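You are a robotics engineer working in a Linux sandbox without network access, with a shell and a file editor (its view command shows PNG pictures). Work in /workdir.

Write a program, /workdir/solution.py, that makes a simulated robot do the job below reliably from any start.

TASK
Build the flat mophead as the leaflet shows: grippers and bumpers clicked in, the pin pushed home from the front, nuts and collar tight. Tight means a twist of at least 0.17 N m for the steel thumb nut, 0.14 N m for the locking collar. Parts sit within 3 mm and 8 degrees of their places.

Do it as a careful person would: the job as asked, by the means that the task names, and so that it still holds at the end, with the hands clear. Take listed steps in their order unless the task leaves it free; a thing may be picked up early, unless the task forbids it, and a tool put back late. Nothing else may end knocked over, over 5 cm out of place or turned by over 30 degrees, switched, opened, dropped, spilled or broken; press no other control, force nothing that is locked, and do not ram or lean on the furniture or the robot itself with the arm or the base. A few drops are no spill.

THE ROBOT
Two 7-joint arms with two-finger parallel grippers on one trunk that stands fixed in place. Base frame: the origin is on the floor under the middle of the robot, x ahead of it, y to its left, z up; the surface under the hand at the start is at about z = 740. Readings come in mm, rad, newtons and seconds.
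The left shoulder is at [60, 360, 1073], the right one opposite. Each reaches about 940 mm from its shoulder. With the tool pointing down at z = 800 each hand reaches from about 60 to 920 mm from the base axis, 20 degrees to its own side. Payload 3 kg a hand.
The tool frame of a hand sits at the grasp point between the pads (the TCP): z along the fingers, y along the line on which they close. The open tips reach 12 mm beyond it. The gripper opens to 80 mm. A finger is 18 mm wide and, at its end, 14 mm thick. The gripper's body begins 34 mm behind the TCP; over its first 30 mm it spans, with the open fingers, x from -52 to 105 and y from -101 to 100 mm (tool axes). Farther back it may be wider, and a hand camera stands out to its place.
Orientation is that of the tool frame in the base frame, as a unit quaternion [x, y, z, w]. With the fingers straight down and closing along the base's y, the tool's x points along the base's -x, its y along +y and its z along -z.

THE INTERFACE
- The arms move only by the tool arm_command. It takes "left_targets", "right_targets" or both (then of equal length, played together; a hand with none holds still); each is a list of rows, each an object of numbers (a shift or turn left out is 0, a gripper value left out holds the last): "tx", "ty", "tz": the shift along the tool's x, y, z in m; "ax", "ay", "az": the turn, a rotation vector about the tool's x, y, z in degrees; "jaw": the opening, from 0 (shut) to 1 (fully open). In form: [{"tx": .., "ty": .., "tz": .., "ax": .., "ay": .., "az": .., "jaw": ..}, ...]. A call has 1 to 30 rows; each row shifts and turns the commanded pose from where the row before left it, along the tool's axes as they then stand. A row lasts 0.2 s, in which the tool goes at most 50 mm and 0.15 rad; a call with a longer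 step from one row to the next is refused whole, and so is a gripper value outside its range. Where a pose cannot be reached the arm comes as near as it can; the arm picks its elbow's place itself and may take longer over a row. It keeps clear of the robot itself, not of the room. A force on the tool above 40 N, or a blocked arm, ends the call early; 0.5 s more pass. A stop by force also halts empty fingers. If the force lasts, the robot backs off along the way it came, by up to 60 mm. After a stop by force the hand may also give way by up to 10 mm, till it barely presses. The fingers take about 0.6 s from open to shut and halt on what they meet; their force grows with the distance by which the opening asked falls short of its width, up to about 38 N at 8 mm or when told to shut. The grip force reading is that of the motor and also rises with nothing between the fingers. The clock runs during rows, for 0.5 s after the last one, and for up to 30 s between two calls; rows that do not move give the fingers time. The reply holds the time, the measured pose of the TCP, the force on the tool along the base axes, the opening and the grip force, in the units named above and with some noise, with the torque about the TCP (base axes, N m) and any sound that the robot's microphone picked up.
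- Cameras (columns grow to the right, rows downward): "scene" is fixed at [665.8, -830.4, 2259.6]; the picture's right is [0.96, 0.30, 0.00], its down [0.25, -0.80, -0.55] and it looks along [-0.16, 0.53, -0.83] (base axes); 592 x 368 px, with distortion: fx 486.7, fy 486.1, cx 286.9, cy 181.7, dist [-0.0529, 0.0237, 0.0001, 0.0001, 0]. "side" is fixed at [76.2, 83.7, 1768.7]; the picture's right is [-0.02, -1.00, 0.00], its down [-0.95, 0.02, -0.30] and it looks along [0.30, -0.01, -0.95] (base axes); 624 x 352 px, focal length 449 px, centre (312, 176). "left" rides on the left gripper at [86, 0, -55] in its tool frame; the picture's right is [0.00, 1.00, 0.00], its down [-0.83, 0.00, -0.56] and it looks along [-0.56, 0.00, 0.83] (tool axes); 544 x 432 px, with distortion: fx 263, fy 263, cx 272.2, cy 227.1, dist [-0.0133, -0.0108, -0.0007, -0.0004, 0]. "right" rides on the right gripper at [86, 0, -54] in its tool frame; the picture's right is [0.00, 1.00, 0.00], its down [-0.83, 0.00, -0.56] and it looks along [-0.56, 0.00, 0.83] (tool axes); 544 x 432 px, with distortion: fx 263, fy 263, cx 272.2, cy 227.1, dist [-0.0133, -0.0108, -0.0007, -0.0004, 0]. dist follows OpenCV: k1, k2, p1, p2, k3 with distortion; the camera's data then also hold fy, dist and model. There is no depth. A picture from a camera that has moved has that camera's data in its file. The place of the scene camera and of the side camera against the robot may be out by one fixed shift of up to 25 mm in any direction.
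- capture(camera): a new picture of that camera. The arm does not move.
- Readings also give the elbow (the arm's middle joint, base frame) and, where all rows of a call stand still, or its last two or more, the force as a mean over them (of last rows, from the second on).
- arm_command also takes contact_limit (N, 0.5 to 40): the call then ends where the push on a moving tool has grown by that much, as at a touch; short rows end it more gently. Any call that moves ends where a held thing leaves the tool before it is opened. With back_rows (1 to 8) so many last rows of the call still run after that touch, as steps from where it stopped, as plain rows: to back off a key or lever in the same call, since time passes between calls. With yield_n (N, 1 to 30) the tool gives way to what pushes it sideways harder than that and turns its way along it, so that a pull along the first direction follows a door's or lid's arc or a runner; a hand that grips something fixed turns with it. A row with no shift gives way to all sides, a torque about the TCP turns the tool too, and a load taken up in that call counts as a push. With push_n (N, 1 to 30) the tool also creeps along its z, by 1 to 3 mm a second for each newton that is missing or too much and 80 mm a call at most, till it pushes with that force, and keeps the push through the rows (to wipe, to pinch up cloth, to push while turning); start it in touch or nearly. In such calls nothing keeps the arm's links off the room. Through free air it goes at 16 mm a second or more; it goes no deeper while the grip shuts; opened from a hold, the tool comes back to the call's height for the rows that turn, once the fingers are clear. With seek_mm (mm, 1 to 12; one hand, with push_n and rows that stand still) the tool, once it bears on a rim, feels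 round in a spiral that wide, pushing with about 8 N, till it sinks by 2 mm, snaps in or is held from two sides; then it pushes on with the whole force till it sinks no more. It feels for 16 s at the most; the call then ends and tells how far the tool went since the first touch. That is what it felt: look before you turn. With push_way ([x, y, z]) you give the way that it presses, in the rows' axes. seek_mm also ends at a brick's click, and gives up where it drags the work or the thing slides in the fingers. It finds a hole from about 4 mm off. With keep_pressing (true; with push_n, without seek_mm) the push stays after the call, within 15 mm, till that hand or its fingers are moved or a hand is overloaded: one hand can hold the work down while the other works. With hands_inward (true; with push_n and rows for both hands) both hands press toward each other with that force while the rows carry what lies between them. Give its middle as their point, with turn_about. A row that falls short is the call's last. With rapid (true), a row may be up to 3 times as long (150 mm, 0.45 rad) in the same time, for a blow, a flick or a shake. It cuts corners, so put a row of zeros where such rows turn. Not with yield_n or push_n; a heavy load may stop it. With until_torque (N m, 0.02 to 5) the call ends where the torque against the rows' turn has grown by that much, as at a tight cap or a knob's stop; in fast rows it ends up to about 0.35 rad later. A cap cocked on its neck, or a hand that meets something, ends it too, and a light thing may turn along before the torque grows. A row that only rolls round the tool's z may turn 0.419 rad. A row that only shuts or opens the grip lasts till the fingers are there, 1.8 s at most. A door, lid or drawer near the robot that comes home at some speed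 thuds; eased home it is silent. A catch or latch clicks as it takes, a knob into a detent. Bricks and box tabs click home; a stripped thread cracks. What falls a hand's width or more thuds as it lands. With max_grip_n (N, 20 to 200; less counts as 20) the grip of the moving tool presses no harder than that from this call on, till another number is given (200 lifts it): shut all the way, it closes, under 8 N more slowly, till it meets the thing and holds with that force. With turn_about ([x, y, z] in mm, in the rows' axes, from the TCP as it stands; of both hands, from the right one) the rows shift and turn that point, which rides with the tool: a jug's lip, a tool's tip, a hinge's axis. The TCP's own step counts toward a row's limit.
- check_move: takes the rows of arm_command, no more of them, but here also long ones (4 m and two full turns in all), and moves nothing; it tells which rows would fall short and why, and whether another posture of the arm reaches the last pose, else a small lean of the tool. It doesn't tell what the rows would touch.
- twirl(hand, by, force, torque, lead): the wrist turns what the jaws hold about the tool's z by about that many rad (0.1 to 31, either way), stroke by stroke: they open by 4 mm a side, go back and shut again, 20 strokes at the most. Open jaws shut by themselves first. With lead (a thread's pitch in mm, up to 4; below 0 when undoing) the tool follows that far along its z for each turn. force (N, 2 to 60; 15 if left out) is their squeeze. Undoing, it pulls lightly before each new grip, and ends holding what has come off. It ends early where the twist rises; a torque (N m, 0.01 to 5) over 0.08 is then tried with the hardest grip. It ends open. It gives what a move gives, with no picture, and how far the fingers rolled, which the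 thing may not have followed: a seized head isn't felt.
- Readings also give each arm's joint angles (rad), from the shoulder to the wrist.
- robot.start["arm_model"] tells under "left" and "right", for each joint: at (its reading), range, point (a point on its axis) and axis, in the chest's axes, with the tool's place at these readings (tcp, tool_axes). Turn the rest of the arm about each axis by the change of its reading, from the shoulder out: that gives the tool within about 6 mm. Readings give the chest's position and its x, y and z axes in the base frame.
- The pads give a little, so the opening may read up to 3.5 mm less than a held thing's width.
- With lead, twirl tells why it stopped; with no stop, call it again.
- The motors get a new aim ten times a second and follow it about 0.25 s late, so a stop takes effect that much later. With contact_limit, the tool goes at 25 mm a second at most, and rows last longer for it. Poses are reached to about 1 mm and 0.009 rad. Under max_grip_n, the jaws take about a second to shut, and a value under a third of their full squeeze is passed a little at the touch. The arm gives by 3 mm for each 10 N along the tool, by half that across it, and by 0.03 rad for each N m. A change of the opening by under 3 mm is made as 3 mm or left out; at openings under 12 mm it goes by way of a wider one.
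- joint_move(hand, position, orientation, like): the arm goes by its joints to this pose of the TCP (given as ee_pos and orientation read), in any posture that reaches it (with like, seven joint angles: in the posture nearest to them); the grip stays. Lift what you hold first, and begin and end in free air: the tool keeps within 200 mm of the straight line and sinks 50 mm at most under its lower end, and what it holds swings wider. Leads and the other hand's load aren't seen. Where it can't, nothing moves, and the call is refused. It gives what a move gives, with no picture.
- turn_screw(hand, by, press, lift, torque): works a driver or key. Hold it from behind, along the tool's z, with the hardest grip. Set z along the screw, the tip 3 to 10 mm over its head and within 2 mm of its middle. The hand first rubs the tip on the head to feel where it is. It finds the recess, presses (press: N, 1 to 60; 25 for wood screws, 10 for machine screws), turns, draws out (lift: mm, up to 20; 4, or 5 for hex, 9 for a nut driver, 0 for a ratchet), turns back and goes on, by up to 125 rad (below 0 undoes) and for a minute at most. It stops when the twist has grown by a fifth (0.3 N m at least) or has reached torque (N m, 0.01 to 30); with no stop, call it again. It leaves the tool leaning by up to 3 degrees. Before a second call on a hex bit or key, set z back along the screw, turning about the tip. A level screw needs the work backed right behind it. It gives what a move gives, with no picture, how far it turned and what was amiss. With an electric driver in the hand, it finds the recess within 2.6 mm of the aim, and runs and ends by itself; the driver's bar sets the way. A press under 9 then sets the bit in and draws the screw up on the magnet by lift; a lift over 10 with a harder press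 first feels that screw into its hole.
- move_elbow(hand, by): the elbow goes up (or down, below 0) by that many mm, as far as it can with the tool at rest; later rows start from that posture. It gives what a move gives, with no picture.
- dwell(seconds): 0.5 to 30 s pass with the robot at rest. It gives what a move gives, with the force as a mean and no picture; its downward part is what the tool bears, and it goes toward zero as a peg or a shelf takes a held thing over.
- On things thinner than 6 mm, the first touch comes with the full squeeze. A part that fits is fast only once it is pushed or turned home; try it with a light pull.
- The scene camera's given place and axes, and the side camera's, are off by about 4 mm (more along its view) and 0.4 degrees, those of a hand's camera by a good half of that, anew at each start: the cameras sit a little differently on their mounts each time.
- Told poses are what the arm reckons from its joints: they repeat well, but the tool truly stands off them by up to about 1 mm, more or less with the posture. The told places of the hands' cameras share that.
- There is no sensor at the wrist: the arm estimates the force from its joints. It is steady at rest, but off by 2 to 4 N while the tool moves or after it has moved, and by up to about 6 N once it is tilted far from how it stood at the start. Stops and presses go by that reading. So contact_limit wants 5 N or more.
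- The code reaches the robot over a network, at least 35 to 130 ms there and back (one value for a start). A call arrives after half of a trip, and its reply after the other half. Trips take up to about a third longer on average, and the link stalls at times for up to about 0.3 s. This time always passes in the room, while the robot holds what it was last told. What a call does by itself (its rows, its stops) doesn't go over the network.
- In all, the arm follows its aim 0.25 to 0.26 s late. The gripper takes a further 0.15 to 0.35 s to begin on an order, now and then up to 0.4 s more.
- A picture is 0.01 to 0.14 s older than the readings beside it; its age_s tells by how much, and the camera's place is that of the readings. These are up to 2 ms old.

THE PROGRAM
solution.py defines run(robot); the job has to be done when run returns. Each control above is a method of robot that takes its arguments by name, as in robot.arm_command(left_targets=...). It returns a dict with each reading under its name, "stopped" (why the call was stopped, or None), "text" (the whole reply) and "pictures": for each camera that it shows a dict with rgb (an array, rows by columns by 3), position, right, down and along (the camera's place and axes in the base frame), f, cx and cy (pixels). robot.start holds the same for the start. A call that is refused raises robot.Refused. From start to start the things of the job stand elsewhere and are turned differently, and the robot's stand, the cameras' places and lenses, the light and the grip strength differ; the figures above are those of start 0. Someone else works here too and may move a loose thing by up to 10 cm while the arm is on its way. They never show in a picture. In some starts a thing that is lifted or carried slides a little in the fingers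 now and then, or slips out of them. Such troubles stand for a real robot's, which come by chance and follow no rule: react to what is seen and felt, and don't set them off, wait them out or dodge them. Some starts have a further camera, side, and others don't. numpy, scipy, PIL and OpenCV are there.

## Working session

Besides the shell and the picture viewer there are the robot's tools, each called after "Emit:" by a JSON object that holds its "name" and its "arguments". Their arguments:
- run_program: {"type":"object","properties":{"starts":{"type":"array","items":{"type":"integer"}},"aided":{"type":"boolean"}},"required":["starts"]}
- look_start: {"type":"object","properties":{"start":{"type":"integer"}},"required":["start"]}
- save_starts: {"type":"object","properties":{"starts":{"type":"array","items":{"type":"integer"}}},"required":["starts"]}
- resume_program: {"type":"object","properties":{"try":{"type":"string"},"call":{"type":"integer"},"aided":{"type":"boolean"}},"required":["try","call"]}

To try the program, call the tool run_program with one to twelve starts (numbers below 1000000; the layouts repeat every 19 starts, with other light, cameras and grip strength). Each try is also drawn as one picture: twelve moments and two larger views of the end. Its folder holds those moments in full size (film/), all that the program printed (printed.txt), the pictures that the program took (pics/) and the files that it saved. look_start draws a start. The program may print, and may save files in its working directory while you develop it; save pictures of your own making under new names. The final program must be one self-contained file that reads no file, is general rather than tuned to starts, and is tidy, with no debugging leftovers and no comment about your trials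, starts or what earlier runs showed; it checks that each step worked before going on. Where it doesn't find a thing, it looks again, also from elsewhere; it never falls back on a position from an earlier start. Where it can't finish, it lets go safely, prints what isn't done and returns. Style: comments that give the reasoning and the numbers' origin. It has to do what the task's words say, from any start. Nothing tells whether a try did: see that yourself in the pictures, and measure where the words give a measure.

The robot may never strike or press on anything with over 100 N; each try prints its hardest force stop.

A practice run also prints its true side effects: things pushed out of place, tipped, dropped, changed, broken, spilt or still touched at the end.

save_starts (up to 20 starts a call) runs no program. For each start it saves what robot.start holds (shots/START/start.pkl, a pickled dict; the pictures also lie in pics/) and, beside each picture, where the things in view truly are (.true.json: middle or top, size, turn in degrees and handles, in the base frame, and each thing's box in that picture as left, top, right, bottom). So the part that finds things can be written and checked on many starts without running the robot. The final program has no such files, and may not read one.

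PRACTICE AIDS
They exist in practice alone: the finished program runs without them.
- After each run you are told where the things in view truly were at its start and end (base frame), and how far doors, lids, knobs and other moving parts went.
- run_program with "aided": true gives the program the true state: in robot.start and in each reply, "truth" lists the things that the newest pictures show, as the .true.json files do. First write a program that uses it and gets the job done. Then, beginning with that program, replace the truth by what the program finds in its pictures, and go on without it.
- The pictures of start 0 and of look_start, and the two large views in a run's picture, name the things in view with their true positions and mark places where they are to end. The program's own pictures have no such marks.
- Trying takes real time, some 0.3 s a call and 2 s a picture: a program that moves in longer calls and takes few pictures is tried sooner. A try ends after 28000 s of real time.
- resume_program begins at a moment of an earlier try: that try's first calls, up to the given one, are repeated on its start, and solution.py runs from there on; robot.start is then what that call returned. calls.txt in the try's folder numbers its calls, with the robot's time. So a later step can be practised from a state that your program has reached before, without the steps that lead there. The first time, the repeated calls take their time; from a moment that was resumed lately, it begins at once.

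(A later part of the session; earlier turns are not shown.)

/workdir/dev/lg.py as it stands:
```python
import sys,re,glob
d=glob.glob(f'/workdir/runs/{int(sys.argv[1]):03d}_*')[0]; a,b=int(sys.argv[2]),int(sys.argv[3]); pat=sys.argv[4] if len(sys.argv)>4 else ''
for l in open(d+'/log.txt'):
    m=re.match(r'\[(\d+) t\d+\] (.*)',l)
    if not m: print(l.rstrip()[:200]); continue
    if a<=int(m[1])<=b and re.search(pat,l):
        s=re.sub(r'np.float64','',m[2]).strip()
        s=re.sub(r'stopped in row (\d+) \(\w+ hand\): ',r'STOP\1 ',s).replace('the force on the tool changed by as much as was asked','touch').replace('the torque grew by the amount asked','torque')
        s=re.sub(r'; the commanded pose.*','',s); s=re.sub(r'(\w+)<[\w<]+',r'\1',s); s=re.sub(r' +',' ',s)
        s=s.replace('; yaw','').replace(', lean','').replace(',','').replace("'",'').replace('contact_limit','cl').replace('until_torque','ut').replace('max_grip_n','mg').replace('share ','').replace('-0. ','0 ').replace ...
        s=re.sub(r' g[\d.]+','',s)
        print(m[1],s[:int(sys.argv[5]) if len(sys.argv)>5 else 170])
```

View /workdir/runs/030_start11/film.png

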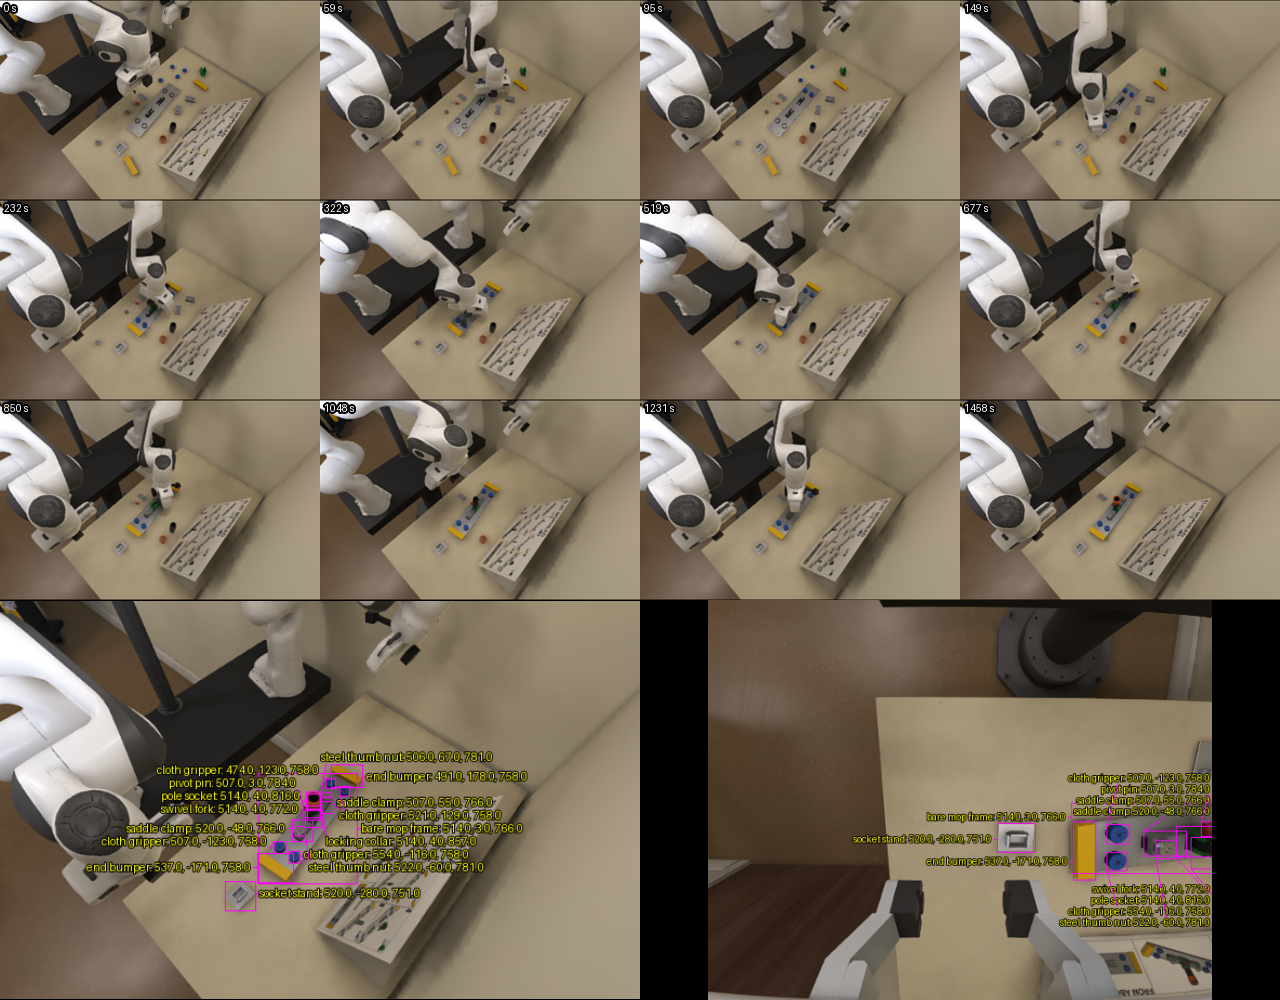

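```bash
cd /workdir && python3 dev/lg.py 30 215 290 "" 190 | grep -v "travel\|take\|grip" | cut -c1-200
```

```text
215 FIT sight_load held (605.5 83.2 754.9 -60.1 0.9) 0.86 n 146 d [-0.26 0.02 -0.09 0.09 0.52 -0.03]
218 FIT sight_load held (498.6 61.8 850.9 93.5 0.6) 0.92 n 145 d [-0.31 -0.03 0.16 0.06 0.25 -0.12]
218 FIT refit_frame frame (501.6 10.8 739.4 -86.5 0.0) 0.82 n 93 d [ 0.45 0.95 -0.61 0.01 -0.05 -0.14]
219 mount R 2 (498.1 62.4 816.0 93.4 0.4) F[ 0.2 -0.2 0.1] Mz0.04 w28.4
220 FIT sight_load held (499.1 62.2 815.7 93.5 0.6) 0.90 n 144 d [-0.34 -0.07 0.17 0 0.26 -0.07]
220 FIT refit_frame frame (502.0 11.0 738.8 -86.2 0.4) 0.95 n 73 d [-0.21 0.47 -1.19 0.1 -0.35 0.29]
221 lower R 3 (498.5 62.4 810.1 93.9 0.5) F[ 0.2 0.3 -0.4] Mz0.12 w28.4
222 lower R 28 {cl: 5} (498.4 62.1 798.4 93.9 0.4) F[ 0.3 -0.4 0.9] Mz0.28 w28.4 STOP10 touch
223 lower R 8 {push_n: 8 seek_mm: 4} (497.8 61.8 772.1 94.0 0.5) F[ 0.1 -0.1 1.1] Mz0.06 w28.4 the right tool went since the first touch: [-0.7 -0.4 -26.1] | STOP8 it sank and bears again or is 
224 let_go R 1 (497.8 61.8 772.0 94.0 0.5) F[ 0.3 -0.4 0.4] Mz0.06 w38.6
225 mount R 3 (497.8 61.7 822.3 94.0 0.5) F[-0.3 -1.1 2.5] Mz0.11 w38.6
226 FIT refit_frame frame (501.7 9.6 738.8 -86.4 0.2) 0.84 n 202 d [ 1.4 -0.39 -1.23 0.04 -0.23 -0.22]
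226 FIT inspect clamp (499.1 60.9 756.9 94.3 0.8) 0.73 n 71 d [-0.16 -0.57 -0.56 0.24 0.82 0.77]
226 STEP (nut 1)
226 PLAN nut (nut (5.0) right grasp (398.0 -121.1 755.5 75.0 0.0) w 23.8 seat (64.0 0.0 34.5 -0.0 0.0) tool (505.7 -54.3 790.0 93.6 0.0))
230 FIT refit nut (401.1 -123.9 739.6 75.0 0.0) 0.89 n 63 d [-1.93 -3.72 -0.43 0 0 0 ]
232 FIT refit nut (401.3 -123.4 739.4 75.0 0.0) 0.90 n 88 d [ 0.54 -0.01 -0.62 0 0 0 ]
236 FIT sight_load held (401.8 -122.2 754.6 75.2 2.1) 0.88 n 81 d [-1.24 -0.01 1.14 0.03 -2.18 0 ]
240 FIT sight_load held (506.2 -55.3 851.7 93.8 0.6) 0.85 n 84 d [ 0.1 -0.26 -0.05 -0.05 0.25 0.01]
240 FIT refit_frame frame (501.9 8.9 738.4 -86.3 0.3) 0.85 n 294 d [ 0.67 0.15 -1.63 -0.04 -0.31 0.12]
241 mount R 2 (505.8 -55.3 818.0 93.8 0.3) F[-0.5 0.7 0.8] Mz0.09 w23.8
242 FIT sight_load held (507.0 -55.7 817.8 93.8 0.4) 0.93 n 84 d [-0.08 -0.57 0.09 -0.01 -0.32 0.02]
242 FIT refit_frame frame (502.1 9.4 738.5 -86.3 0.3) 0.87 n 329 d [-0.49 0.2 -1.48 -0.1 -0.32 0 ]
243 lower R 3 (506.0 -55.3 810.2 93.8 0.8) F[-0.3 0.2 0.8] Mz0.01 w23.8
244 lower R 12 {cl: 5} (505.7 -54.5 805.8 93.8 0.2) F[-1. -0.5 0.9] Mz0.11 w23.8 STOP6 touch
245 lower R 8 {push_n: 6 seek_mm: 4} (505.2 -54.8 795.9 93.9 0.4) F[-0.7 -0.5 2.1] Mz0.18 w23.8 the right tool went since the first touch: [-0.6 -0.3 -9.9] | STOP8 it sank and bears again or is 
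246 let_go R 1 (505.2 -54.8 795.8 93.9 0.4) F[-0.8 -0.7 1.6] Mz0.17 w33.7
247 mount R 3 (504.7 -54.4 845.7 93.9 0.4) F[ 0.3 -0.5 -0.3] Mz0.09 w33.7
248 FIT refit_frame frame (502.1 8.8 738.4 -86.3 0.3) 0.85 n 355 d [ 0.57 -0.07 -1.59 -0.09 -0.3 0.03]
248 FIT inspect nut (506.3 -55.3 780.0 93.7 0.3) 0.89 n 85 d [-0.3 -0.1 -0.53 0.29 -0.06 0 ]
250 FIT refit_frame frame (502.5 9.2 738.4 -86.3 0.4) 0.91 n 227 d [-0.29 0.46 -1.58 -0.14 -0.39 -0.02]
251 screw R 1 (505.5 -54.0 816.4 120.1 0.3) F[0 1.6 0.7] Mz0.18 w33.7
252 screw R 7 {cl: 8} (507.6 -55.5 791.5 120.0 0.2) F[0.2 0.1 1. ] Mz0.13 w33.7
253 screw R 0 {by: (1.7453292519943295) torque: 0.17} (505.1 -54.9 790.9 20.0 0.4) F[-0.6 0.2 -0.4] Mz-0.03 w38.3 fingers rolled: 1.745 | strokes: 2
254 screw R 15 (506.4 -54.2 791.1 119.7 0.4) F[-0.5 -0.4 0 ] Mz0.03 w38.3
255 screw R 0 {by: (1.7453292519943295) torque: 0.17} (507.6 -54.7 790.9 20.0 0.4) F[-0.5 1.2 0.7] Mz0.02 w38.0 fingers rolled: 1.745 | strokes: 2
256 screw R 15 (506.5 -55.2 790.2 120.1 0.1) F[ 0.9 -0.5 0.1] Mz-0.14 w38.0
257 screw R 0 {by: (1.7453292519943295) torque: 0.17} (507.4 -55.0 790.3 19.9 0.2) F[-0.6 0.3 0.4] Mz0.18 w38.3 fingers rolled: 1.745 | strokes: 2
258 screw R 15 (505.8 -54.6 791.3 119.9 0.3) F[ 0.5 -0.8 -0.2] Mz0.09 w38.3
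259 screw R 0 {by: (1.7453292519943295) torque: 0.17} (507.5 -55.2 791.5 19.9 0.3) F[-0.6 0.3 1. ] Mz0.13 w38.3 fingers rolled: 1.745 | strokes: 2
260 screw R 15 (506.1 -54.4 791.3 120.3 0.1) F[0.5 0.3 0.7] Mz0.1 w38.3
261 screw R 0 {by: (1.7453292519943295) torque: 0.17} (507.3 -54.8 791.0 20.0 0.1) F[-0.8 0.3 1.2] Mz0.13 w38.0 fingers rolled: 1.745 | strokes: 2
262 screw R 15 (507.2 -55.1 791.3 120.3 0.3) F[-0.1 0.9 0.6] Mz0.04 w38.0
263 screw R 0 {by: (1.7453292519943295) torque: 0.17} (507.0 -55.3 791.0 19.7 0.2) F[0.6 1.1 0.1] Mz0.07 w38.3 fingers rolled: 1.745 | strokes: 2
264 screw R 15 (506.8 -55.3 790.7 120.3 0.1) F[1.2 1.2 0.2] Mz-0.01 w38.3
265 screw R 0 {by: (1.7453292519943295) torque: 0.17} (506.7 -55.5 790.3 20.0 0.2) F[ 0.8 -0.4 0.2] Mz0.13 w38.3 fingers rolled: 1.745 | strokes: 2
266 screw R 15 (506.2 -54.2 791.5 120.4 0.3) F[ 1. -0.4 0.7] Mz-0.02 w38.3
267 screw R 0 {by: (1.7453292519943295) torque: 0.17} (507.3 -55.1 791.4 20.3 0.2) F[-1.7 0.1 0.3] Mz0.02 w38.0 fingers rolled: 1.745 | strokes: 2
268 screw R 15 (506.7 -54.7 791.6 120.1 0.6) F[0.1 0.2 0.6] Mz0.0 w38.0
269 screw R 0 {by: (1.7453292519943295) torque: 0.17} (506.6 -55.4 790.9 19.6 0.4) F[ 1.2 -0.1 0.1] Mz0.17 w38.3 fingers rolled: 1.745 | strokes: 2
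270 screw R 15 (507.0 -55.2 790.7 120.4 0.1) F[ 0.1 -0.9 1.1] Mz-0.02 w38.3
271 screw R 0 {by: (1.7453292519943295) torque: 0.17} (506.7 -55.3 790.4 20.2 0.2) F[0 0.9 1.7] Mz0.02 w38.3 fingers rolled: 1.745 | strokes: 2
272 screw R 15 (507.0 -54.8 792.6 120.0 0.5) F[0.7 0.2 1.3] Mz-0.05 w38.3
273 screw R 0 {by: (1.7453292519943295) torque: 0.17} (507.4 -55.2 792.1 19.9 0.3) F[-0.4 1.1 -0.2] Mz-0.01 w38.0 fingers rolled: 1.745 | strokes: 2
274 screw R 15 (506.6 -54.9 792.0 120.4 0.3) F[-0.9 0.3 -0.3] Mz-0.05 w38.0
275 screw R 0 {by: (1.7453292519943295) torque: 0.17} (507.4 -55.3 791.7 20.1 0.3) F[0.2 0.3 0.1] Mz0.08 w38.3 fingers rolled: 1.745 | strokes: 2
276 screw R 15 (506.0 -54.5 791.5 120.1 0.5) F[0.2 0.7 0 ] Mz0.03 w38.3
277 screw R 0 {by: (1.7453292519943295) torque: 0.17} (506.8 -54.6 791.6 19.9 0.3) F[0.9 0.1 0.4] Mz0.19 w38.3 fingers rolled: 1.745 | strokes: 2
278 screw R 15 (506.9 -54.7 791.7 120.3 0.3) F[0.1 0.8 0.3] Mz0.08 w38.3
279 screw R 0 {by: (1.7453292519943295) torque: 0.17} (507.3 -55.3 791.0 19.9 0.2) F[ 0 0.7 -0.1] Mz0.12 w38.0 fingers rolled: 1.745 | strokes: 2
280 screw R 15 (506.6 -54.2 791.0 120.3 0.4) F[-0.5 0.4 0.5] Mz0.1 w38.0
281 screw R 0 {by: (1.7453292519943295) torque: 0.17} (507.7 -55.4 790.7 19.9 0.3) F[-1. 0.4 0.4] Mz0.12 w38.3 fingers rolled: 1.745 | strokes: 2
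282 screw R 15 (505.9 -53.7 792.2 120.3 0.3) F[0.6 1. 0.5] Mz0.11 w38.3
283 screw R 0 {by: (1.7453292519943295) torque: 0.17} (507.8 -55.2 791.9 19.9 0.2) F[ 0.2 -0.1 1.1] Mz0.08 w38.3 fingers rolled: 1.745 | strokes: 2
284 screw R 15 (506.3 -54.7 792.0 120.4 0.1) F[ 0 0.1 -0.2] Mz0.02 w38.3
285 screw R 0 {by: (1.7453292519943295) torque: 0.17} (506.6 -54.8 791.6 20.0 0.2) F[ 1.2 -0.7 0 ] Mz0.07 w38.0 fingers rolled: 1.745 | strokes: 2
286 screw R 15 (506.2 -54.8 791.7 120.5 0.4) F[ 0.4 0.3 -0.3] Mz0.01 w38.0
287 screw R 0 {by: (1.7453292519943295) torque: 0.17} (506.7 -55.7 791.3 20.1 0.2) F[0.7 0.7 0.6] Mz0.05 w38.3 fingers rolled: 1.745 | strokes: 2
288 screw R 15 (506.4 -54.4 791.9 120.3 0.3) F[ 0.5 -0.4 -0.2] Mz0.07 w38.3
289 screw R 0 {by: (1.7453292519943295) torque: 0.17} (507.4 -55.4 791.4 19.8 0.2) F[ 1.1 -0.3 0 ] Mz-0.03 w38.3 fingers rolled: 1.745 | strokes: 2
290 screw R 15 (506.2 -54.6 791.2 120.3 0.3) F[0.4 1. 0.9] Mz0.1 w38.3
```

```bash
cd /workdir && python3 dev/lg.py 30 290 452 "torque: 0.27|STOP|PRINT|STEP|inspect" 200 | cut -c1-220; python3 dev/lg.py 30 290 452 "torque: 0.17" 200 | wc -l;  python3 dev/lg.py 30 430 520 "" 150 | grep -v "survey" | cut -c1-170
```

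```text
302 FIT refit_frame frame (504.7 7.9 738.5 -86.5 0.4) 0.93 n 209 d [ 1.35 2.12 -1.47 -0.11 -0.36 -0.22]
302 FIT inspect nut (508.9 -56.1 774.0 -86.5 0.4) 0.85 n 65 d [ 0.2 0.32 -0.49 0.02 -0.43 0 ]
302 STEP (nut 2)
325 FIT refit_frame frame (499.4 0.6 737.8 -85.5 0.1) 0.95 n 225 d [ 7.53 -5.44 -2.17 -0.02 0.07 0.88]
325 FIT inspect nut (494.6 63.9 780.1 94.5 0.6) 0.94 n 85 d [-0.52 -0.17 -0.44 0.23 -0.52 0 ]
381 FIT refit_frame frame (496.5 2.8 739.2 -85.0 0.2) 0.91 n 412 d [-0.9 -1.96 -0.75 0.21 0.02 0.38]
381 FIT inspect nut (490.5 66.8 774.5 -85.0 0.1) 0.84 n 69 d [-0.38 -0.46 0.01 -0.03 0.12 0 ]
381 STEP (socket 1)
401 FIT refit_frame frame (496.2 3.4 739.0 -85.0 0.0) 0.92 n 158 d [-0.63 -0.26 -0.96 -0.01 -0.02 0.05]
401 FIT inspect socket (497.0 3.2 767.9 -83.1 0.2) 0.83 n 96 d [ 0.26 0.74 -0.63 0.01 0.19 1.91]
401 STEP (pin 1)
450 PRINT Trouble: the frame is not where it was.
0
430 travel R 3 (404.2 -5.8 791.0 -174.1 47.6) F[-1.7 1.3 -0.4] Mz-0.14 w13.9
431 FIT sight_load held (405.0 -6.1 793.8 -173.9 47.9) 0.81 n 113 d [ 1.87 0.02 -1.78 0.11 0.33 -0.1 ]
431 FIT refit_frame frame (499.3 2.4 740.0 -85.1 0.6) 0.94 n 386 d [ 1.25 2.98 0 0.53 -0.2 -0.11]
431 FIT refit_part fork (499.5 2.5 750.2 -85.2 0.2) 0.98 n 63 d [-0.15 0.23 0.15 0.18 -0.04 -0.12]
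432 hold_frame L 1 (440.4 370.1 1035.3 0.0 19.9) F[-1.9 -1.1 2.5] Mz0.21 w0.0
433 travel L J (512.7 127.8 846.7 -135.1 0.3) F[-2.2 0.4 2.4] Mz0.15 w0.0
434 hold_frame L 2 (512.8 127.2 782.5 -135.1 0.3) F[-2.2 -0.1 2.1] Mz0.12 w0.0
435 hold_frame L 7 {cl: 5} (512.6 128.4 777.3 -135.1 0.3) F[-2.1 0.7 3. ] Mz0.18 w0.0 STOP6 touch
436 hold_frame L 8 {push_n: 30} (512.9 128.1 777.1 -135.1 0.2) F[-10.7 5.3 29.5] Mz0.18 w0.0
437 insert_pin R 2 (416.6 -5.4 791.1 -174.2 47.4) F[-1.2 1. -0.4] Mz-0.12 w13.9
438 FIT sight_load held (417.5 -5.7 793.1 -174.0 47.5) 0.90 n 112 d [ 1.38 0.08 -1.23 0.15 0.09 -0.14]
438 FIT refit_frame frame (499.2 2.2 739.9 -85.2 0.5) 0.84 n 374 d [ 0.15 -0.12 -0.1 0.41 -0.24 -0.05]
438 FIT refit_part fork (499.1 2.3 750.5 -85.1 0.1) 0.90 n 63 d [-0.13 -0.03 0.46 0.11 0 0.02]
439 insert_pin R 2 (425.3 -5.0 791.3 -174.2 47.3) F[-0.5 0.9 0 ] Mz-0.15 w13.9
440 FIT sight_load held (426.1 -5.2 793.7 -173.9 47.6) 0.90 n 112 d [ 1.65 0.11 -1.42 0.18 0.25 -0.18]
440 FIT refit_frame frame (499.4 2.5 739.9 -85.1 0.5) 0.85 n 373 d [-0.27 0.21 -0.08 0.45 -0.25 0.01]
440 FIT refit_part fork (499.4 2.6 750.4 -85.4 0.1) 0.95 n 62 d [-0.14 0.01 0.37 0.13 -0.07 -0.23]
441 insert_pin R 2 (430.6 -4.1 791.3 -174.2 47.5) F[-0.5 1.4 -0.1] Mz-0.11 w13.9
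442 insert_pin R 26 {cl: 6} (457.2 -1.4 790.9 -174.7 47.4) F[-1. 1.4 -0.7] Mz-0.24 w13.9 STOP21 touch
443 insert_pin R 8 {push_n: 20} (476.5 -0.7 791.7 -174.6 47.5) F[-13.6 -7.5 6.1] Mz-0.14 w13.9
444 insert_pin R 1 (476.2 -0.8 791.9 -174.7 47.4) F[-3.2 -2.7 -1.2] Mz-0.14 w13.9
445 let_go R 1 (476.4 -0.2 792.2 -174.8 47.5) F[-0.7 0.1 0.6] Mz-0.06 w23.8
446 insert_pin R 2 (448.0 -2.3 792.6 -174.7 47.5) F[-0.5 1.2 0.2] Mz-0.01 w23.8
447 FIT refit_frame frame (502.2 1.1 738.3 -85.6 0.2) 0.30 n 356 d [ 1.67 2.69 -1.67 0.07 -0.24 -0.48]
448 insert_pin L 2 (512.6 127.9 834.2 -135.1 0.0) F[-1. 0 1.8] Mz0.06 w0.0
449 park L 1 (512.7 127.8 834.3 -135.1 0.0) F[-1.1 0 1.9] Mz0.05 w0.0
450 park L J (439.9 369.9 1035.1 0.2 19.8) F[-0.8 -0.4 1.3] Mz0.25 w0.0
450 PRINT Trouble: the frame is not where it was.
451 stand_clear R 1 (448.4 -2.4 792.4 -174.8 47.4) F[-0.8 1.5 -0.3] Mz-0.11 w29.7
452 stand_clear R 2 (447.7 -2.7 842.3 -174.8 47.4) F[-1.2 0 -0.4] Mz-0.18 w29.7
453 park R 2 (447.7 -2.4 910.0 -174.7 47.4) F[-0.5 0.2 -0.9] Mz-0.05 w29.7
454 park R J (440.2 -370.5 1034.3 -0.3 20.0) F[ 0.8 -1.8 0.8] Mz0.15 w29.7
474 SURVEY frame (504.5 2.0 740.0 -82.0 0.0) leaf (715.0 -7.5 740.0 -88.5 0.0) ((305.0) (-492.5) (512.5)) {1: (537.5)} [(collar (651.8 -103.1 740.0 0.0 0.
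474 fix [(array([-2.84 -0.72 4.61]) array([-0.31 -0.1  4.87] dtype=float32)) (array([-1.72 -2.32 -5.64]) array([-0.38 -0.13 4.95] dtype=float32))]
474 STEP (collar 1)
474 PLAN collar (collar (2.9) left grasp (651.8 -103.1 759.0 -15.0 0.0) w 38.9 seat (0.0 0.0 106.0 -0.0 0.0) tool (504.5 2.0 865.0 -82.0 0.0))
475 travel L J (651.3 -103.2 873.9 -15.1 0.3) F[-1.6 0.1 2.8] Mz0.15 w79.9
476 travel L 1 (652.4 -102.9 873.8 -15.1 0.3) F[-3.1 0.7 2.2] Mz0.15 w79.9
477 take L 1 (652.5 -103.1 874.1 -15.1 0.3) F[-3.1 0.2 2.1] Mz0.14 w51.2
478 FIT refit collar (654.2 -102.5 739.2 -15.0 0.0) 0.84 n 93 d [ 2.17 1.17 -0.84 0 0 0 ]
479 take L 3 (654.1 -102.0 803.9 -15.1 0.2) F[-2.2 0 2.1] Mz0.14 w51.2
480 FIT refit collar (654.4 -102.4 739.2 -15.0 0.0) 0.90 n 123 d [ 0.17 0.18 -0.8 0 0 0 ]
481 take L 2 (654.6 -102.7 789.1 -15.1 0.3) F[-2.4 0.3 2.9] Mz0.22 w51.2
482 take L 8 {cl: 8} (654.6 -103.1 758.6 -14.7 0.1) F[-1.4 0.8 3.6] Mz0.2 w51.2
483 grip L 1 (654.6 -103.1 758.5 -14.7 0.1) F[-1.4 0.7 3.6] Mz0.2 w38.9
484 FIT grip collar (654.2 -102.6 739.7 -15.0 0.0) 0.97 n 73 d [-0.14 -0.31 -0.28 0 0 0 ]
484 FIT sight_load held (654.9 -103.1 758.3 -14.7 1.0) 0.95 n 92 d [-0.18 -0.05 0.3 -0.05 -0.99 0 ]
485 take L 2 (653.9 -102.8 808.0 -14.7 0.1) F[-1.1 0.1 1. ] Mz0.08 w38.9
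486 travel L J (503.9 2.2 927.6 -81.6 0.1) F[-1.2 -0.5 1.5] Mz0.09 w38.9
487 travel L 1 (504.9 -0.0 927.7 -81.9 0.5) F[-0.7 -0.6 2.1] Mz-0.01 w38.9
488 FIT sight_load held (504.8 0.2 927.7 -81.9 0.3) 0.98 n 93 d [-0.16 0.03 0.11 -0.02 0.07 0 ]
488 FIT refit_frame frame (506.1 2.6 739.8 -82.0 0.0) 0.76 n 62 d [-0.34 1.63 -0.19 0.03 -0.01 -0.03]
488 FIT refit_part socket (506.8 3.4 768.4 -81.5 0.2) 0.87 n 87 d [-0.72 0.76 -0.13 -0.22 0.09 0.53]
489 mount L 2 (507.0 3.1 893.2 -81.1 0.1) F[-2. 0.3 2. ] Mz0.19 w38.9
490 FIT sight_load held (507.0 3.6 893.4 -81.0 0.1) 0.99 n 94 d [ 0.14 0.03 0.02 -0.01 -0.09 0 ]
490 FIT refit_frame frame (506.1 2.8 740.0 -82.2 0.0) 0.50 n 14 d [-0.21 0 0 0 0 -0.21]
490 FIT refit_part socket (506.8 3.1 768.2 -81.5 0.3) 0.84 n 75 d [-0.39 0.8 -0.27 -0.26 -0.21 0.51]
491 lower L 3 (507.4 3.2 886.0 -81.1 0.1) F[-1.6 0.6 3.2] Mz0.26 w38.9
492 lower L 12 {cl: 5} (507.2 2.6 873.7 -81.1 0.2) F[-2.1 -0.2 3.5] Mz0.2 w38.9 STOP12 touch
493 let_go L 1 (506.8 2.7 873.5 -81.5 0.2) F[-1. -0.8 1.5] Mz0.19 w48.8
494 mount L 3 (506.2 3.1 923.4 -81.5 0.2) F[-2.4 0.1 -0.3] Mz0.07 w48.8
495 FIT refit_frame frame (506.7 2.7 738.7 -82.2 0.0) 0.74 n 163 d [-0.04 0.62 -1.26 -0.02 0 -0.21]
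495 FIT inspect collar (507.3 2.8 854.1 -82.2 0.6) 0.99 n 103 d [-0.06 0.57 -0.4 -0.14 0.58 0 ]
496 travel L J (506.7 2.7 915.8 -40.1 0.3) F[-2.1 -0.2 1.2] Mz0.22 w48.8
497 FIT refit_frame frame (506.7 2.5 739.5 -82.2 0.1) 0.89 n 284 d [ 0.21 -0.06 -0.53 -0.04 0.12 0.03]
497 FIT refit_part socket (507.0 3.4 768.5 -82.2 0.2) 0.35 n 38 d [-0.84 0.47 -0.02 -0.2 -0.06 0 ]
497 PRINT Trouble: the socket is not in its place.
498 park L 1 (506.9 2.6 916.0 -40.0 0.3) F[-1.7 0 1.4] Mz0.18 w48.8
499 park L J (439.9 370.2 1034.8 0.1 19.9) F[-1.5 -0.7 1. ] Mz0.25 w48.8
516 SURVEY frame (504.5 2.0 740.0 -82.0 0.0) leaf (715.0 -5.0 740.0 -88.5 0.0) ((305.0) (-492.5) (512.5)) {1: (537.5)} [] clutter [array([ 519. -278.]) ar
516 fix [(array([-2.84 -0.72 4.61]) array([-0.31 -0.1  4.87] dtype=float32)) (array([-1.72 -2.32 -5.64]) array([-0.38 -0.13 4.95] dtype=float32))]
517 travel L J (504.4 1.7 915.6 -40.0 0.1) F[-1.2 1.3 1.7] Mz0.27 w79.9
518 screw L 1 (504.5 1.7 915.5 -39.9 0.1) F[-1.2 1.2 1.9] Mz0.27 w48.8
519 FIT refit_frame frame (506.6 2.3 739.5 -82.2 0.1) 0.89 n 283 d [-0.04 2.11 -0.49 -0.08 0.13 -0.24]
519 FIT refit_part socket (506.2 3.8 768.6 -82.2 0.4) 0.47 n 43 d [-1.51 -0.25 0.11 -0.31 0.26 0.01]
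520 screw L 1 (506.4 3.0 891.9 -39.9 0.0) F[-2. -0.5 1.5] Mz0.16 w48.8
```

```bash
cd /workdir && python3 dev/lg.py 30 290 380 "twirl|screw . 0" 200 | cut -c1-200 | sed -e 's/{by: (1.7453292519943295) torque: 0.17}//' | awk 'NR<8 || /strokes: [13-9]/ || /stopped/ || /0.27/'; python3 dev/lg.py 30 401 430 "" 150 | cut -c1-170; python3 dev/lg.py 30 520 600 "" 190 | sed -e 's/{by: (1.7453292519943295) torque: 0.17}//' | grep -v "screw . 15\|survey" | cut -c1-200
```

```text
291 screw R 0  (507.1 -55.4 791.0 20.3 0.2) F[ 0.4 0.6 -0.1] Mz0.16 w38.0 fingers rolled: 1.745 | strokes: 2
293 screw R 0  (507.1 -55.4 790.7 19.8 0.2) F[-0.7 0.8 -0.2] Mz0.07 w38.3 fingers rolled: 1.745 | strokes: 2
295 screw R 0  (507.5 -55.3 791.9 20.3 0.3) F[ 0.5 -0.8 0.8] Mz0.14 w38.0 fingers rolled: 1.745 | strokes: 2
297 screw R 0  (505.3 -54.3 791.8 111.8 0.0) F[ 0.5 0.2 -0.7] Mz-0.05 w38.0 fingers rolled: 0.035 | strokes: 2 | stopped: the twist at the wrist rose to the torq
299 screw R 0 {by: (0.5235987755982988) torque: 0.272} (506.8 -54.9 791.7 90.4 0.1) F[-0.3 0.9 0.2] Mz0.06 w38.3 fingers rolled: 0.524 | strokes: 1
334 screw L 0  (492.7 65.5 791.3 -119.9 0.4) F[-1.4 0.3 2. ] Mz0.2 w38.6 fingers rolled: 1.745 | strokes: 2
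336 screw L 0  (492.7 65.0 791.0 -120.0 0.3) F[-1.4 -0.1 1.6] Mz0.16 w38.3 fingers rolled: 1.745 | strokes: 2
376 screw L 0  (491.3 67.8 791.0 -107.2 0.4) F[-1.5 0.1 1.8] Mz0.19 w38.0 fingers rolled: 1.1 | strokes: 3 | stopped: the twist at the wrist rose to the torque a
378 screw L 0 {by: (0.5235987755982988) torque: 0.272} (492.5 64.2 791.3 -50.1 0.2) F[-2. 0.8 1.6] Mz0.07 w38.0 fingers rolled: 0.524 | strokes: 1
401 FIT refit_frame frame (496.2 3.4 739.0 -85.0 0.0) 0.92 n 158 d [-0.63 -0.26 -0.96 -0.01 -0.02 0.05]
401 FIT inspect socket (497.0 3.2 767.9 -83.1 0.2) 0.83 n 96 d [ 0.26 0.74 -0.63 0.01 0.19 1.91]
401 STEP (pin 1)
401 PLAN pin (pin (26.2) right grasp (400.9 -42.9 755.6 24.7 0.0) w 13.5 seat (0.0 -14.4 44.0 90.0 0.0) tool (373.1 -157.4 754.5 0.0 1.6))
402 park L 1 (497.0 2.5 889.2 -86.2 0.2) F[-2.4 0 0.8] Mz0.08 w41.6
403 park L J (440.4 369.8 1035.3 0.0 19.8) F[-0.7 -0.3 2.5] Mz0.04 w41.6
404 travel R J (400.9 -42.7 871.0 24.7 0.2) F[-0.3 -0.9 0.1] Mz0.09 w33.7
405 travel R 1 (400.7 -42.9 870.7 24.7 0.2) F[-0.4 -0.8 0.1] Mz0.09 w33.7
406 take R 1 (400.8 -42.9 869.6 24.7 0.4) F[-0.6 -1. -0.1] Mz0.15 w25.4
407 FIT refit pin (394.9 -47.5 747.5 -157.3 5.9) 0.91 n 73 d [-0.55 1.71 -0.43 0 -1.6 -1.99]
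408 take R 3 (402.7 -44.5 800.2 22.6 1.5) F[-0.6 0 -0.1] Mz0.26 w25.4
409 FIT refit pin (395.6 -47.2 746.7 -157.4 4.6) 0.95 n 94 d [-0.65 0.06 -0.85 0 -1.3 -0.09]
410 take R 3 (403.0 -44.0 784.5 22.6 3.1) F[ 0.2 0.6 -0.3] Mz0.27 w25.4
411 take R 8 {cl: 8} (402.9 -43.9 753.5 22.6 2.8) F[ 0.2 -0.5 0 ] Mz0.26 w25.4
412 grip R 1 (402.9 -43.9 753.5 22.6 2.8) F[ 0.2 -0.5 0 ] Mz0.27 w13.5
413 FIT grip pin (395.2 -47.9 747.6 -157.1 4.3) 0.93 n 84 d [ 0.57 0.43 0.93 0 -0.32 0.34]
413 FIT sight_load held (403.0 -43.6 753.7 22.7 3.2) 0.91 n 80 d [ 0.15 0.02 -0.08 0 0.3 -0.04]
414 take R 2 (403.0 -44.1 803.8 22.6 3.1) F[-0.1 -0.6 -1.1] Mz0.05 w13.5
415 travel R J (373.7 -156.7 813.3 -0.4 1.6) F[ 0.1 -0.5 -1.8] Mz0.12 w13.5
416 FIT sight_load held (375.6 -155.9 812.5 -0.5 1.0) 0.91 n 81 d [-1.39 0.04 0.86 -0.01 -1.59 0.07]
417 lay R 14 {cl: 8} (374.7 -156.2 759.3 -0.3 1.5) F[ 0.7 -0.4 0.5] Mz0.21 w13.5
418 lay R 7 {cl: 5} (374.1 -155.9 753.1 -0.3 1.5) F[ 0.5 -0.3 0.2] Mz0.12 w13.5 STOP7 touch
419 let_go R 1 (374.1 -155.9 753.1 -0.3 1.6) F[ 0.3 -0.2 -0.4] Mz0.12 w17.5
420 insert_pin R 8 (381.8 -157.6 759.8 0.2 39.9) F[ 0.1 -0.2 -1.2] Mz0.11 w17.5
421 FIT refit pin (366.5 -156.2 747.0 178.2 7.5) 0.94 n 111 d [-1.13 -0.64 -0.12 0 1.53 -1.77]
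422 insert_pin R 1 (382.5 -155.6 758.6 0.2 39.9) F[ 0 -0.5 -1.1] Mz0.08 w17.5
423 insert_pin R 7 {cl: 5} (383.2 -156.3 755.1 -0.2 40.0) F[ 0.7 -1. -0.3] Mz0.22 w17.5 STOP6 touch
424 insert_pin R 2 (383.0 -156.2 756.3 -0.2 40.0) F[ 1. -1. -0.7] Mz0.16 w17.5
425 grip R 1 (383.0 -156.3 756.2 -0.2 40.0) F[ 1.1 -1. -0.7] Mz0.15 w13.9
426 FIT grip pin (366.1 -156.3 747.0 178.9 7.5) 0.92 n 104 d [ 0.35 0.1 0.02 0 -0.01 0.65]
426 FIT sight_load held (383.7 -155.8 756.7 -0.3 39.9) 0.90 n 110 d [ 0.23 -0.03 -0.23 -0.03 -0.09 0.03]
427 insert_pin R 2 (383.4 -156.4 816.3 -0.2 40.0) F[ 1.3 -0.2 -1.1] Mz-0.04 w13.9
428 travel R 3 (382.6 -156.1 910.0 -0.1 40.0) F[ 0.7 -0.8 -0.6] Mz0.2 w13.9
429 travel R J (403.6 -5.8 909.7 -174.0 47.4) F[-0.2 0.5 -1.4] Mz0.04 w13.9
430 travel R 3 (404.2 -5.8 791.0 -174.1 47.6) F[-1.7 1.3 -0.4] Mz-0.14 w13.9
520 screw L 1 (506.4 3.0 891.9 -39.9 0.0) F[-2. -0.5 1.5] Mz0.16 w48.8
521 screw L 7 {cl: 8} (507.0 3.9 865.8 -39.9 0.1) F[-2.4 -0.6 2.3] Mz0.15 w48.8
522 screw L 0 {by: (1.7453292519943295) torque: 0.14} (507.1 4.0 864.9 -140.4 0.3) F[-1.7 -0.2 1.6] Mz0.12 w60.1 fingers rolled: 1.745 | strokes: 2
524 screw L 0 {by: (1.7453292519943295) torque: 0.14} (507.4 3.4 865.1 -139.8 0.2) F[-0.9 0.1 1.6] Mz0.21 w60.7 fingers rolled: 1.745 | strokes: 2
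526 screw L 0 {by: (1.7453292519943295) torque: 0.14} (506.2 3.0 865.9 -140.1 0.3) F[-1.2 0.6 2.1] Mz0.16 w60.4 fingers rolled: 1.745 | strokes: 2
528 screw L 0 {by: (1.7453292519943295) torque: 0.14} (507.0 3.1 865.3 -140.1 0.2) F[-1.1 0.8 1.3] Mz0.06 w58.7 fingers rolled: 1.745 | strokes: 2
530 screw L 0 {by: (1.7453292519943295) torque: 0.14} (506.8 3.0 864.3 -140.1 0.3) F[-2.3 0.1 1.7] Mz0.15 w60.7 fingers rolled: 1.745 | strokes: 2
532 screw L 0 {by: (1.7453292519943295) torque: 0.14} (507.3 3.0 864.8 -139.9 0.1) F[-2.3 0.1 0.8] Mz0.22 w60.4 fingers rolled: 1.745 | strokes: 2
534 screw L 0 {by: (1.7453292519943295) torque: 0.14} (506.4 3.1 865.8 -140.1 0.0) F[-2.2 0.7 2.2] Mz0.1 w58.4 fingers rolled: 1.745 | strokes: 2
536 screw L 0 {by: (1.7453292519943295) torque: 0.14} (506.1 3.4 864.7 -139.9 0.3) F[-2.8 0.4 1.8] Mz0.12 w60.4 fingers rolled: 1.745 | strokes: 2
538 screw L 0 {by: (1.7453292519943295) torque: 0.14} (505.9 3.0 866.1 -140.1 0.4) F[-1.1 0.4 0.9] Mz0.12 w60.4 fingers rolled: 1.745 | strokes: 2
540 screw L 0 {by: (1.7453292519943295) torque: 0.14} (506.6 3.6 864.7 -140.2 0.1) F[-2. 0.7 0.9] Mz0.16 w58.4 fingers rolled: 1.745 | strokes: 2
542 screw L 0 {by: (1.7453292519943295) torque: 0.14} (506.9 3.6 865.8 -138.3 0.5) F[-1.2 0.3 1.7] Mz0.18 w59.4 fingers rolled: 1.222 | strokes: 3 | stopped: the twist at the wrist rose to the t
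544 screw L 0 {by: (0.5235987755982988) torque: 0.22400000000000003} (507.2 3.2 866.3 -56.1 0.3) F[-1.2 0.4 1. ] Mz0.01 w59.4 fingers rolled: 0.122 | strokes: 2 | stopped: the twist at the wrist
545 screw L 3 (507.0 3.1 866.2 -39.9 0.4) F[-3. 0.4 2.4] Mz0.22 w59.4
546 screw L 3 (506.1 4.1 915.2 -40.0 0.3) F[-2. 1.8 1.1] Mz0.09 w59.4
547 FIT refit_frame frame (506.6 2.3 739.4 -82.2 0.1) 0.91 n 290 d [ 0.05 -0.01 -0.61 -0.08 0.13 -0.03]
547 FIT inspect collar (506.8 2.3 845.7 -82.2 0.4) 1.00 n 102 d [ 0.02 0.21 -0.34 -0.33 0.22 0 ]
547 STEP <bound method Job.check_pin of <<run_path>.Job object at 0x7f74293b6660>>
548 park L 1 (506.1 4.0 915.1 -40.1 0.4) F[-2. 1.8 1. ] Mz0.08 w59.4
549 park L J (439.7 370.1 1034.9 -0.2 19.9) F[-0.4 0.3 1.9] Mz0.19 w59.4
550 check_pin R 1 (439.7 -369.8 1035.1 -0.1 19.8) F[ 1.9 -0.7 -0.1] Mz0.18 w30.0
551 travel R J (418.9 -9.1 870.1 -172.2 46.0) F[ 0.3 -0.2 -0.9] Mz0.02 w30.0
552 travel R 2 (418.9 -9.4 791.9 -172.3 46.1) F[-0.7 1. 0.5] Mz0.14 w30.0
553 check_pin R 2 (440.0 -8.0 790.5 -172.3 45.7) F[-0.2 -0.4 0 ] Mz0.09 w30.0
554 FIT refit_frame frame (509.2 2.1 739.9 -82.3 0.5) 0.92 n 353 d [ 0.51 2.56 -0.13 0.42 -0.22 -0.04]
554 FIT refit_part fork (509.6 2.4 750.4 -82.2 0.0) 0.93 n 29 d [-0.24 0.42 0.39 -0.01 -0.02 0.05]
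554 FIT push_pin_home pin (492.9 0.8 784.4 7.7 0.0) 0.56 n 52 d [-2.35 0.7 -0.03 0 -0.01 -0.07]
554 FIT push_pin_home pin (492.9 0.8 784.4 7.7 0.0) 0.58 n 52 d [ 1.6 0.72 -0.03 0 -0.03 -0.08]
554 FIT push_pin_home pin (487.8 -0.1 784.4 7.8 0.0) 0.09 n 56 d [ 0.4 0.43 0 0 0 -0.03]
554 FIT push_pin_home pin (483.5 -1.1 784.4 7.8 0.0) 0.07 n 66 d [0 0.06 0 0 0 0 ]
555 push_pin_home R 1 (440.7 -7.3 790.4 -172.3 45.7) F[-0.7 0.1 -0.1] Mz0.09 w0.0
556 push_pin_home R 2 (455.2 -5.1 788.1 -172.2 40.2) F[-1.2 0.6 -0.3] Mz0.07 w0.0
557 push_pin_home R 10 {cl: (8.398585189482048)} (462.3 -3.5 788.3 -172.1 40.1) F[-5.3 0 0.1] Mz-0.02 w0.0
558 push_pin_home R 2 (442.1 -8.2 789.9 -172.5 45.6) F[ 0.4 0.9 -0.7] Mz0.02 w0.0
559 push_pin_home R 1 (442.0 -8.2 790.0 -172.5 45.6) F[ 0.4 0.9 -0.7] Mz0.02 w30.0
560 FIT refit_frame frame (509.2 2.0 740.0 -82.2 0.5) 0.93 n 348 d [ 0.09 -0.07 0.05 0.46 -0.18 0.02]
560 FIT refit_part fork (509.9 2.5 750.6 -82.2 0.0) 0.96 n 28 d [-0.39 0.77 0.56 0.01 -0.01 0.06]
560 FIT push_pin_home pin (494.1 0.8 784.6 7.7 0.0) 1.00 n 37 d [-1.44 0.42 0.03 0 0.01 -0.07]
560 FIT push_pin_home pin (494.1 0.7 784.6 7.7 0.0) 1.00 n 37 d [ 2.54 0.4 0.04 0 0.01 -0.09]
560 FIT push_pin_home pin (488.1 -0.1 784.6 7.8 0.0) 0.34 n 58 d [ 0.43 0.42 0.03 0 0 -0.03]
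560 FIT push_pin_home pin (485.7 -0.4 784.6 7.8 0.0) 0.24 n 64 d [ 2.02 0.41 0.02 0 0 -0.03]
561 push_pin_home R 1 (442.0 -8.2 790.0 -172.5 45.6) F[ 0.4 0.9 -0.6] Mz0.01 w0.0
562 push_pin_home R 2 (455.8 -4.6 788.8 -172.0 40.0) F[-1. -0.1 1.2] Mz0.05 w0.0
563 push_pin_home R 10 {cl: (7.443113210480192)} (463.3 -3.5 788.9 -172.3 39.8) F[-6.8 0 1. ] Mz-0.08 w0.0
564 push_pin_home R 2 (443.7 -7.7 790.2 -172.5 45.6) F[-0.4 1.6 0.1] Mz-0.08 w0.0
565 push_pin_home R 1 (443.7 -7.6 790.2 -172.5 45.6) F[-0.5 1.7 0.2] Mz-0.07 w30.0
566 FIT refit_frame frame (509.9 2.2 739.8 -82.3 0.5) 0.92 n 346 d [-0.12 0.8 -0.22 0.43 -0.18 -0.04]
566 FIT refit_part fork (510.5 2.5 750.0 -82.3 0.0) 0.89 n 28 d [-0.18 0.55 -0.03 0.02 0 -0.06]
566 FIT push_pin_home pin (494.8 0.9 784.0 7.6 0.0) 1.00 n 35 d [-1.37 0.54 0.03 0 0 -0.08]
566 FIT push_pin_home pin (494.6 0.9 783.9 7.6 0.1) 0.98 n 47 d [ 2.46 0.56 -0.06 0 -0.07 -0.06]
566 FIT push_pin_home pin (489.0 0.1 784.0 7.6 0.0) 0.34 n 58 d [ 0.79 0.53 0.02 0 0 -0.04]
566 FIT push_pin_home pin (486.1 -0.3 784.0 7.6 0.0) 0.23 n 66 d [ 1.85 0.46 0.01 0 0 -0.04]
567 push_pin_home R 1 (443.7 -7.7 790.2 -172.5 45.6) F[-0.5 1.6 0.1] Mz-0.08 w0.0
568 push_pin_home R 2 (456.4 -5.4 787.3 -172.4 40.2) F[-0.5 0.2 -0.4] Mz0.18 w0.0
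569 push_pin_home R 10 {cl: (7.367472236030949)} (464.2 -3.2 787.2 -172.2 39.9) F[-5.6 -1.3 0 ] Mz0.19 w0.0
570 push_pin_home R 2 (445.1 -7.5 789.9 -172.6 45.8) F[ 0.1 -0.1 1. ] Mz0.06 w0.0
571 push_pin_home R 1 (445.1 -7.6 790.0 -172.5 45.8) F[ 0 -0.1 1. ] Mz0.05 w30.0
572 FIT refit_frame frame (511.3 2.3 739.8 -82.4 0.5) 0.92 n 345 d [ 0.09 1.32 -0.19 0.46 -0.23 -0.15]
572 FIT refit_part fork (512.1 2.6 750.1 -82.2 0.0) 0.93 n 28 d [-0.19 0.88 0.13 -0.01 0 0.22]
572 FIT push_pin_home pin (496.3 1.0 784.1 7.7 0.0) 1.00 n 36 d [-1.51 0.57 0.01 0 0.01 -0.07]
572 FIT push_pin_home pin (496.3 1.0 784.1 7.7 0.0) 1.00 n 36 d [ 2.47 0.56 0.01 0 0 -0.07]
572 FIT push_pin_home pin (491.7 0.4 784.2 7.7 0.0) 0.38 n 56 d [ 1.83 0.56 0.02 0 0 -0.05]
572 FIT push_pin_home pin (487.9 -0.2 784.1 7.7 0.0) 0.20 n 66 d [ 2.01 0.47 0 0 0 -0.04]
573 push_pin_home R 1 (445.1 -7.6 790.0 -172.5 45.8) F[ 0.1 -0.1 1. ] Mz0.06 w0.0
574 push_pin_home R 2 (458.7 -4.4 787.6 -172.5 39.8) F[-1. 0 -0.1] Mz-0.03 w0.0
575 push_pin_home R 9 {cl: (7.513159195997275)} (465.7 -3.3 788.5 -171.9 39.8) F[-5.4 -0.8 -0.5] Mz0.05 w0.0
576 push_pin_home R 2 (447.0 -7.8 789.7 -172.5 45.8) F[ 0 0.6 -1. ] Mz0.02 w0.0
577 push_pin_home R 1 (446.9 -7.8 789.7 -172.6 45.9) F[ 0.1 0.9 -0.7] Mz0.01 w30.0
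577 PRINT Trouble: the pin is not home.
578 stand_clear R 1 (447.0 -7.8 789.7 -172.6 45.9) F[ 0.1 0.9 -0.8] Mz0.0 w36.0
579 stand_clear R 2 (447.0 -7.7 839.8 -172.5 45.8) F[ 0.1 2.1 -0.9] Mz-0.21 w36.0
580 park R 2 (446.8 -7.4 910.4 -172.6 45.6) F[ 0.3 0.9 -1.9] Mz-0.02 w36.0
581 park R J (439.9 -370.1 1035.0 -0.1 20.0) F[ 1. -0.2 0.2] Mz0.15 w36.0
```

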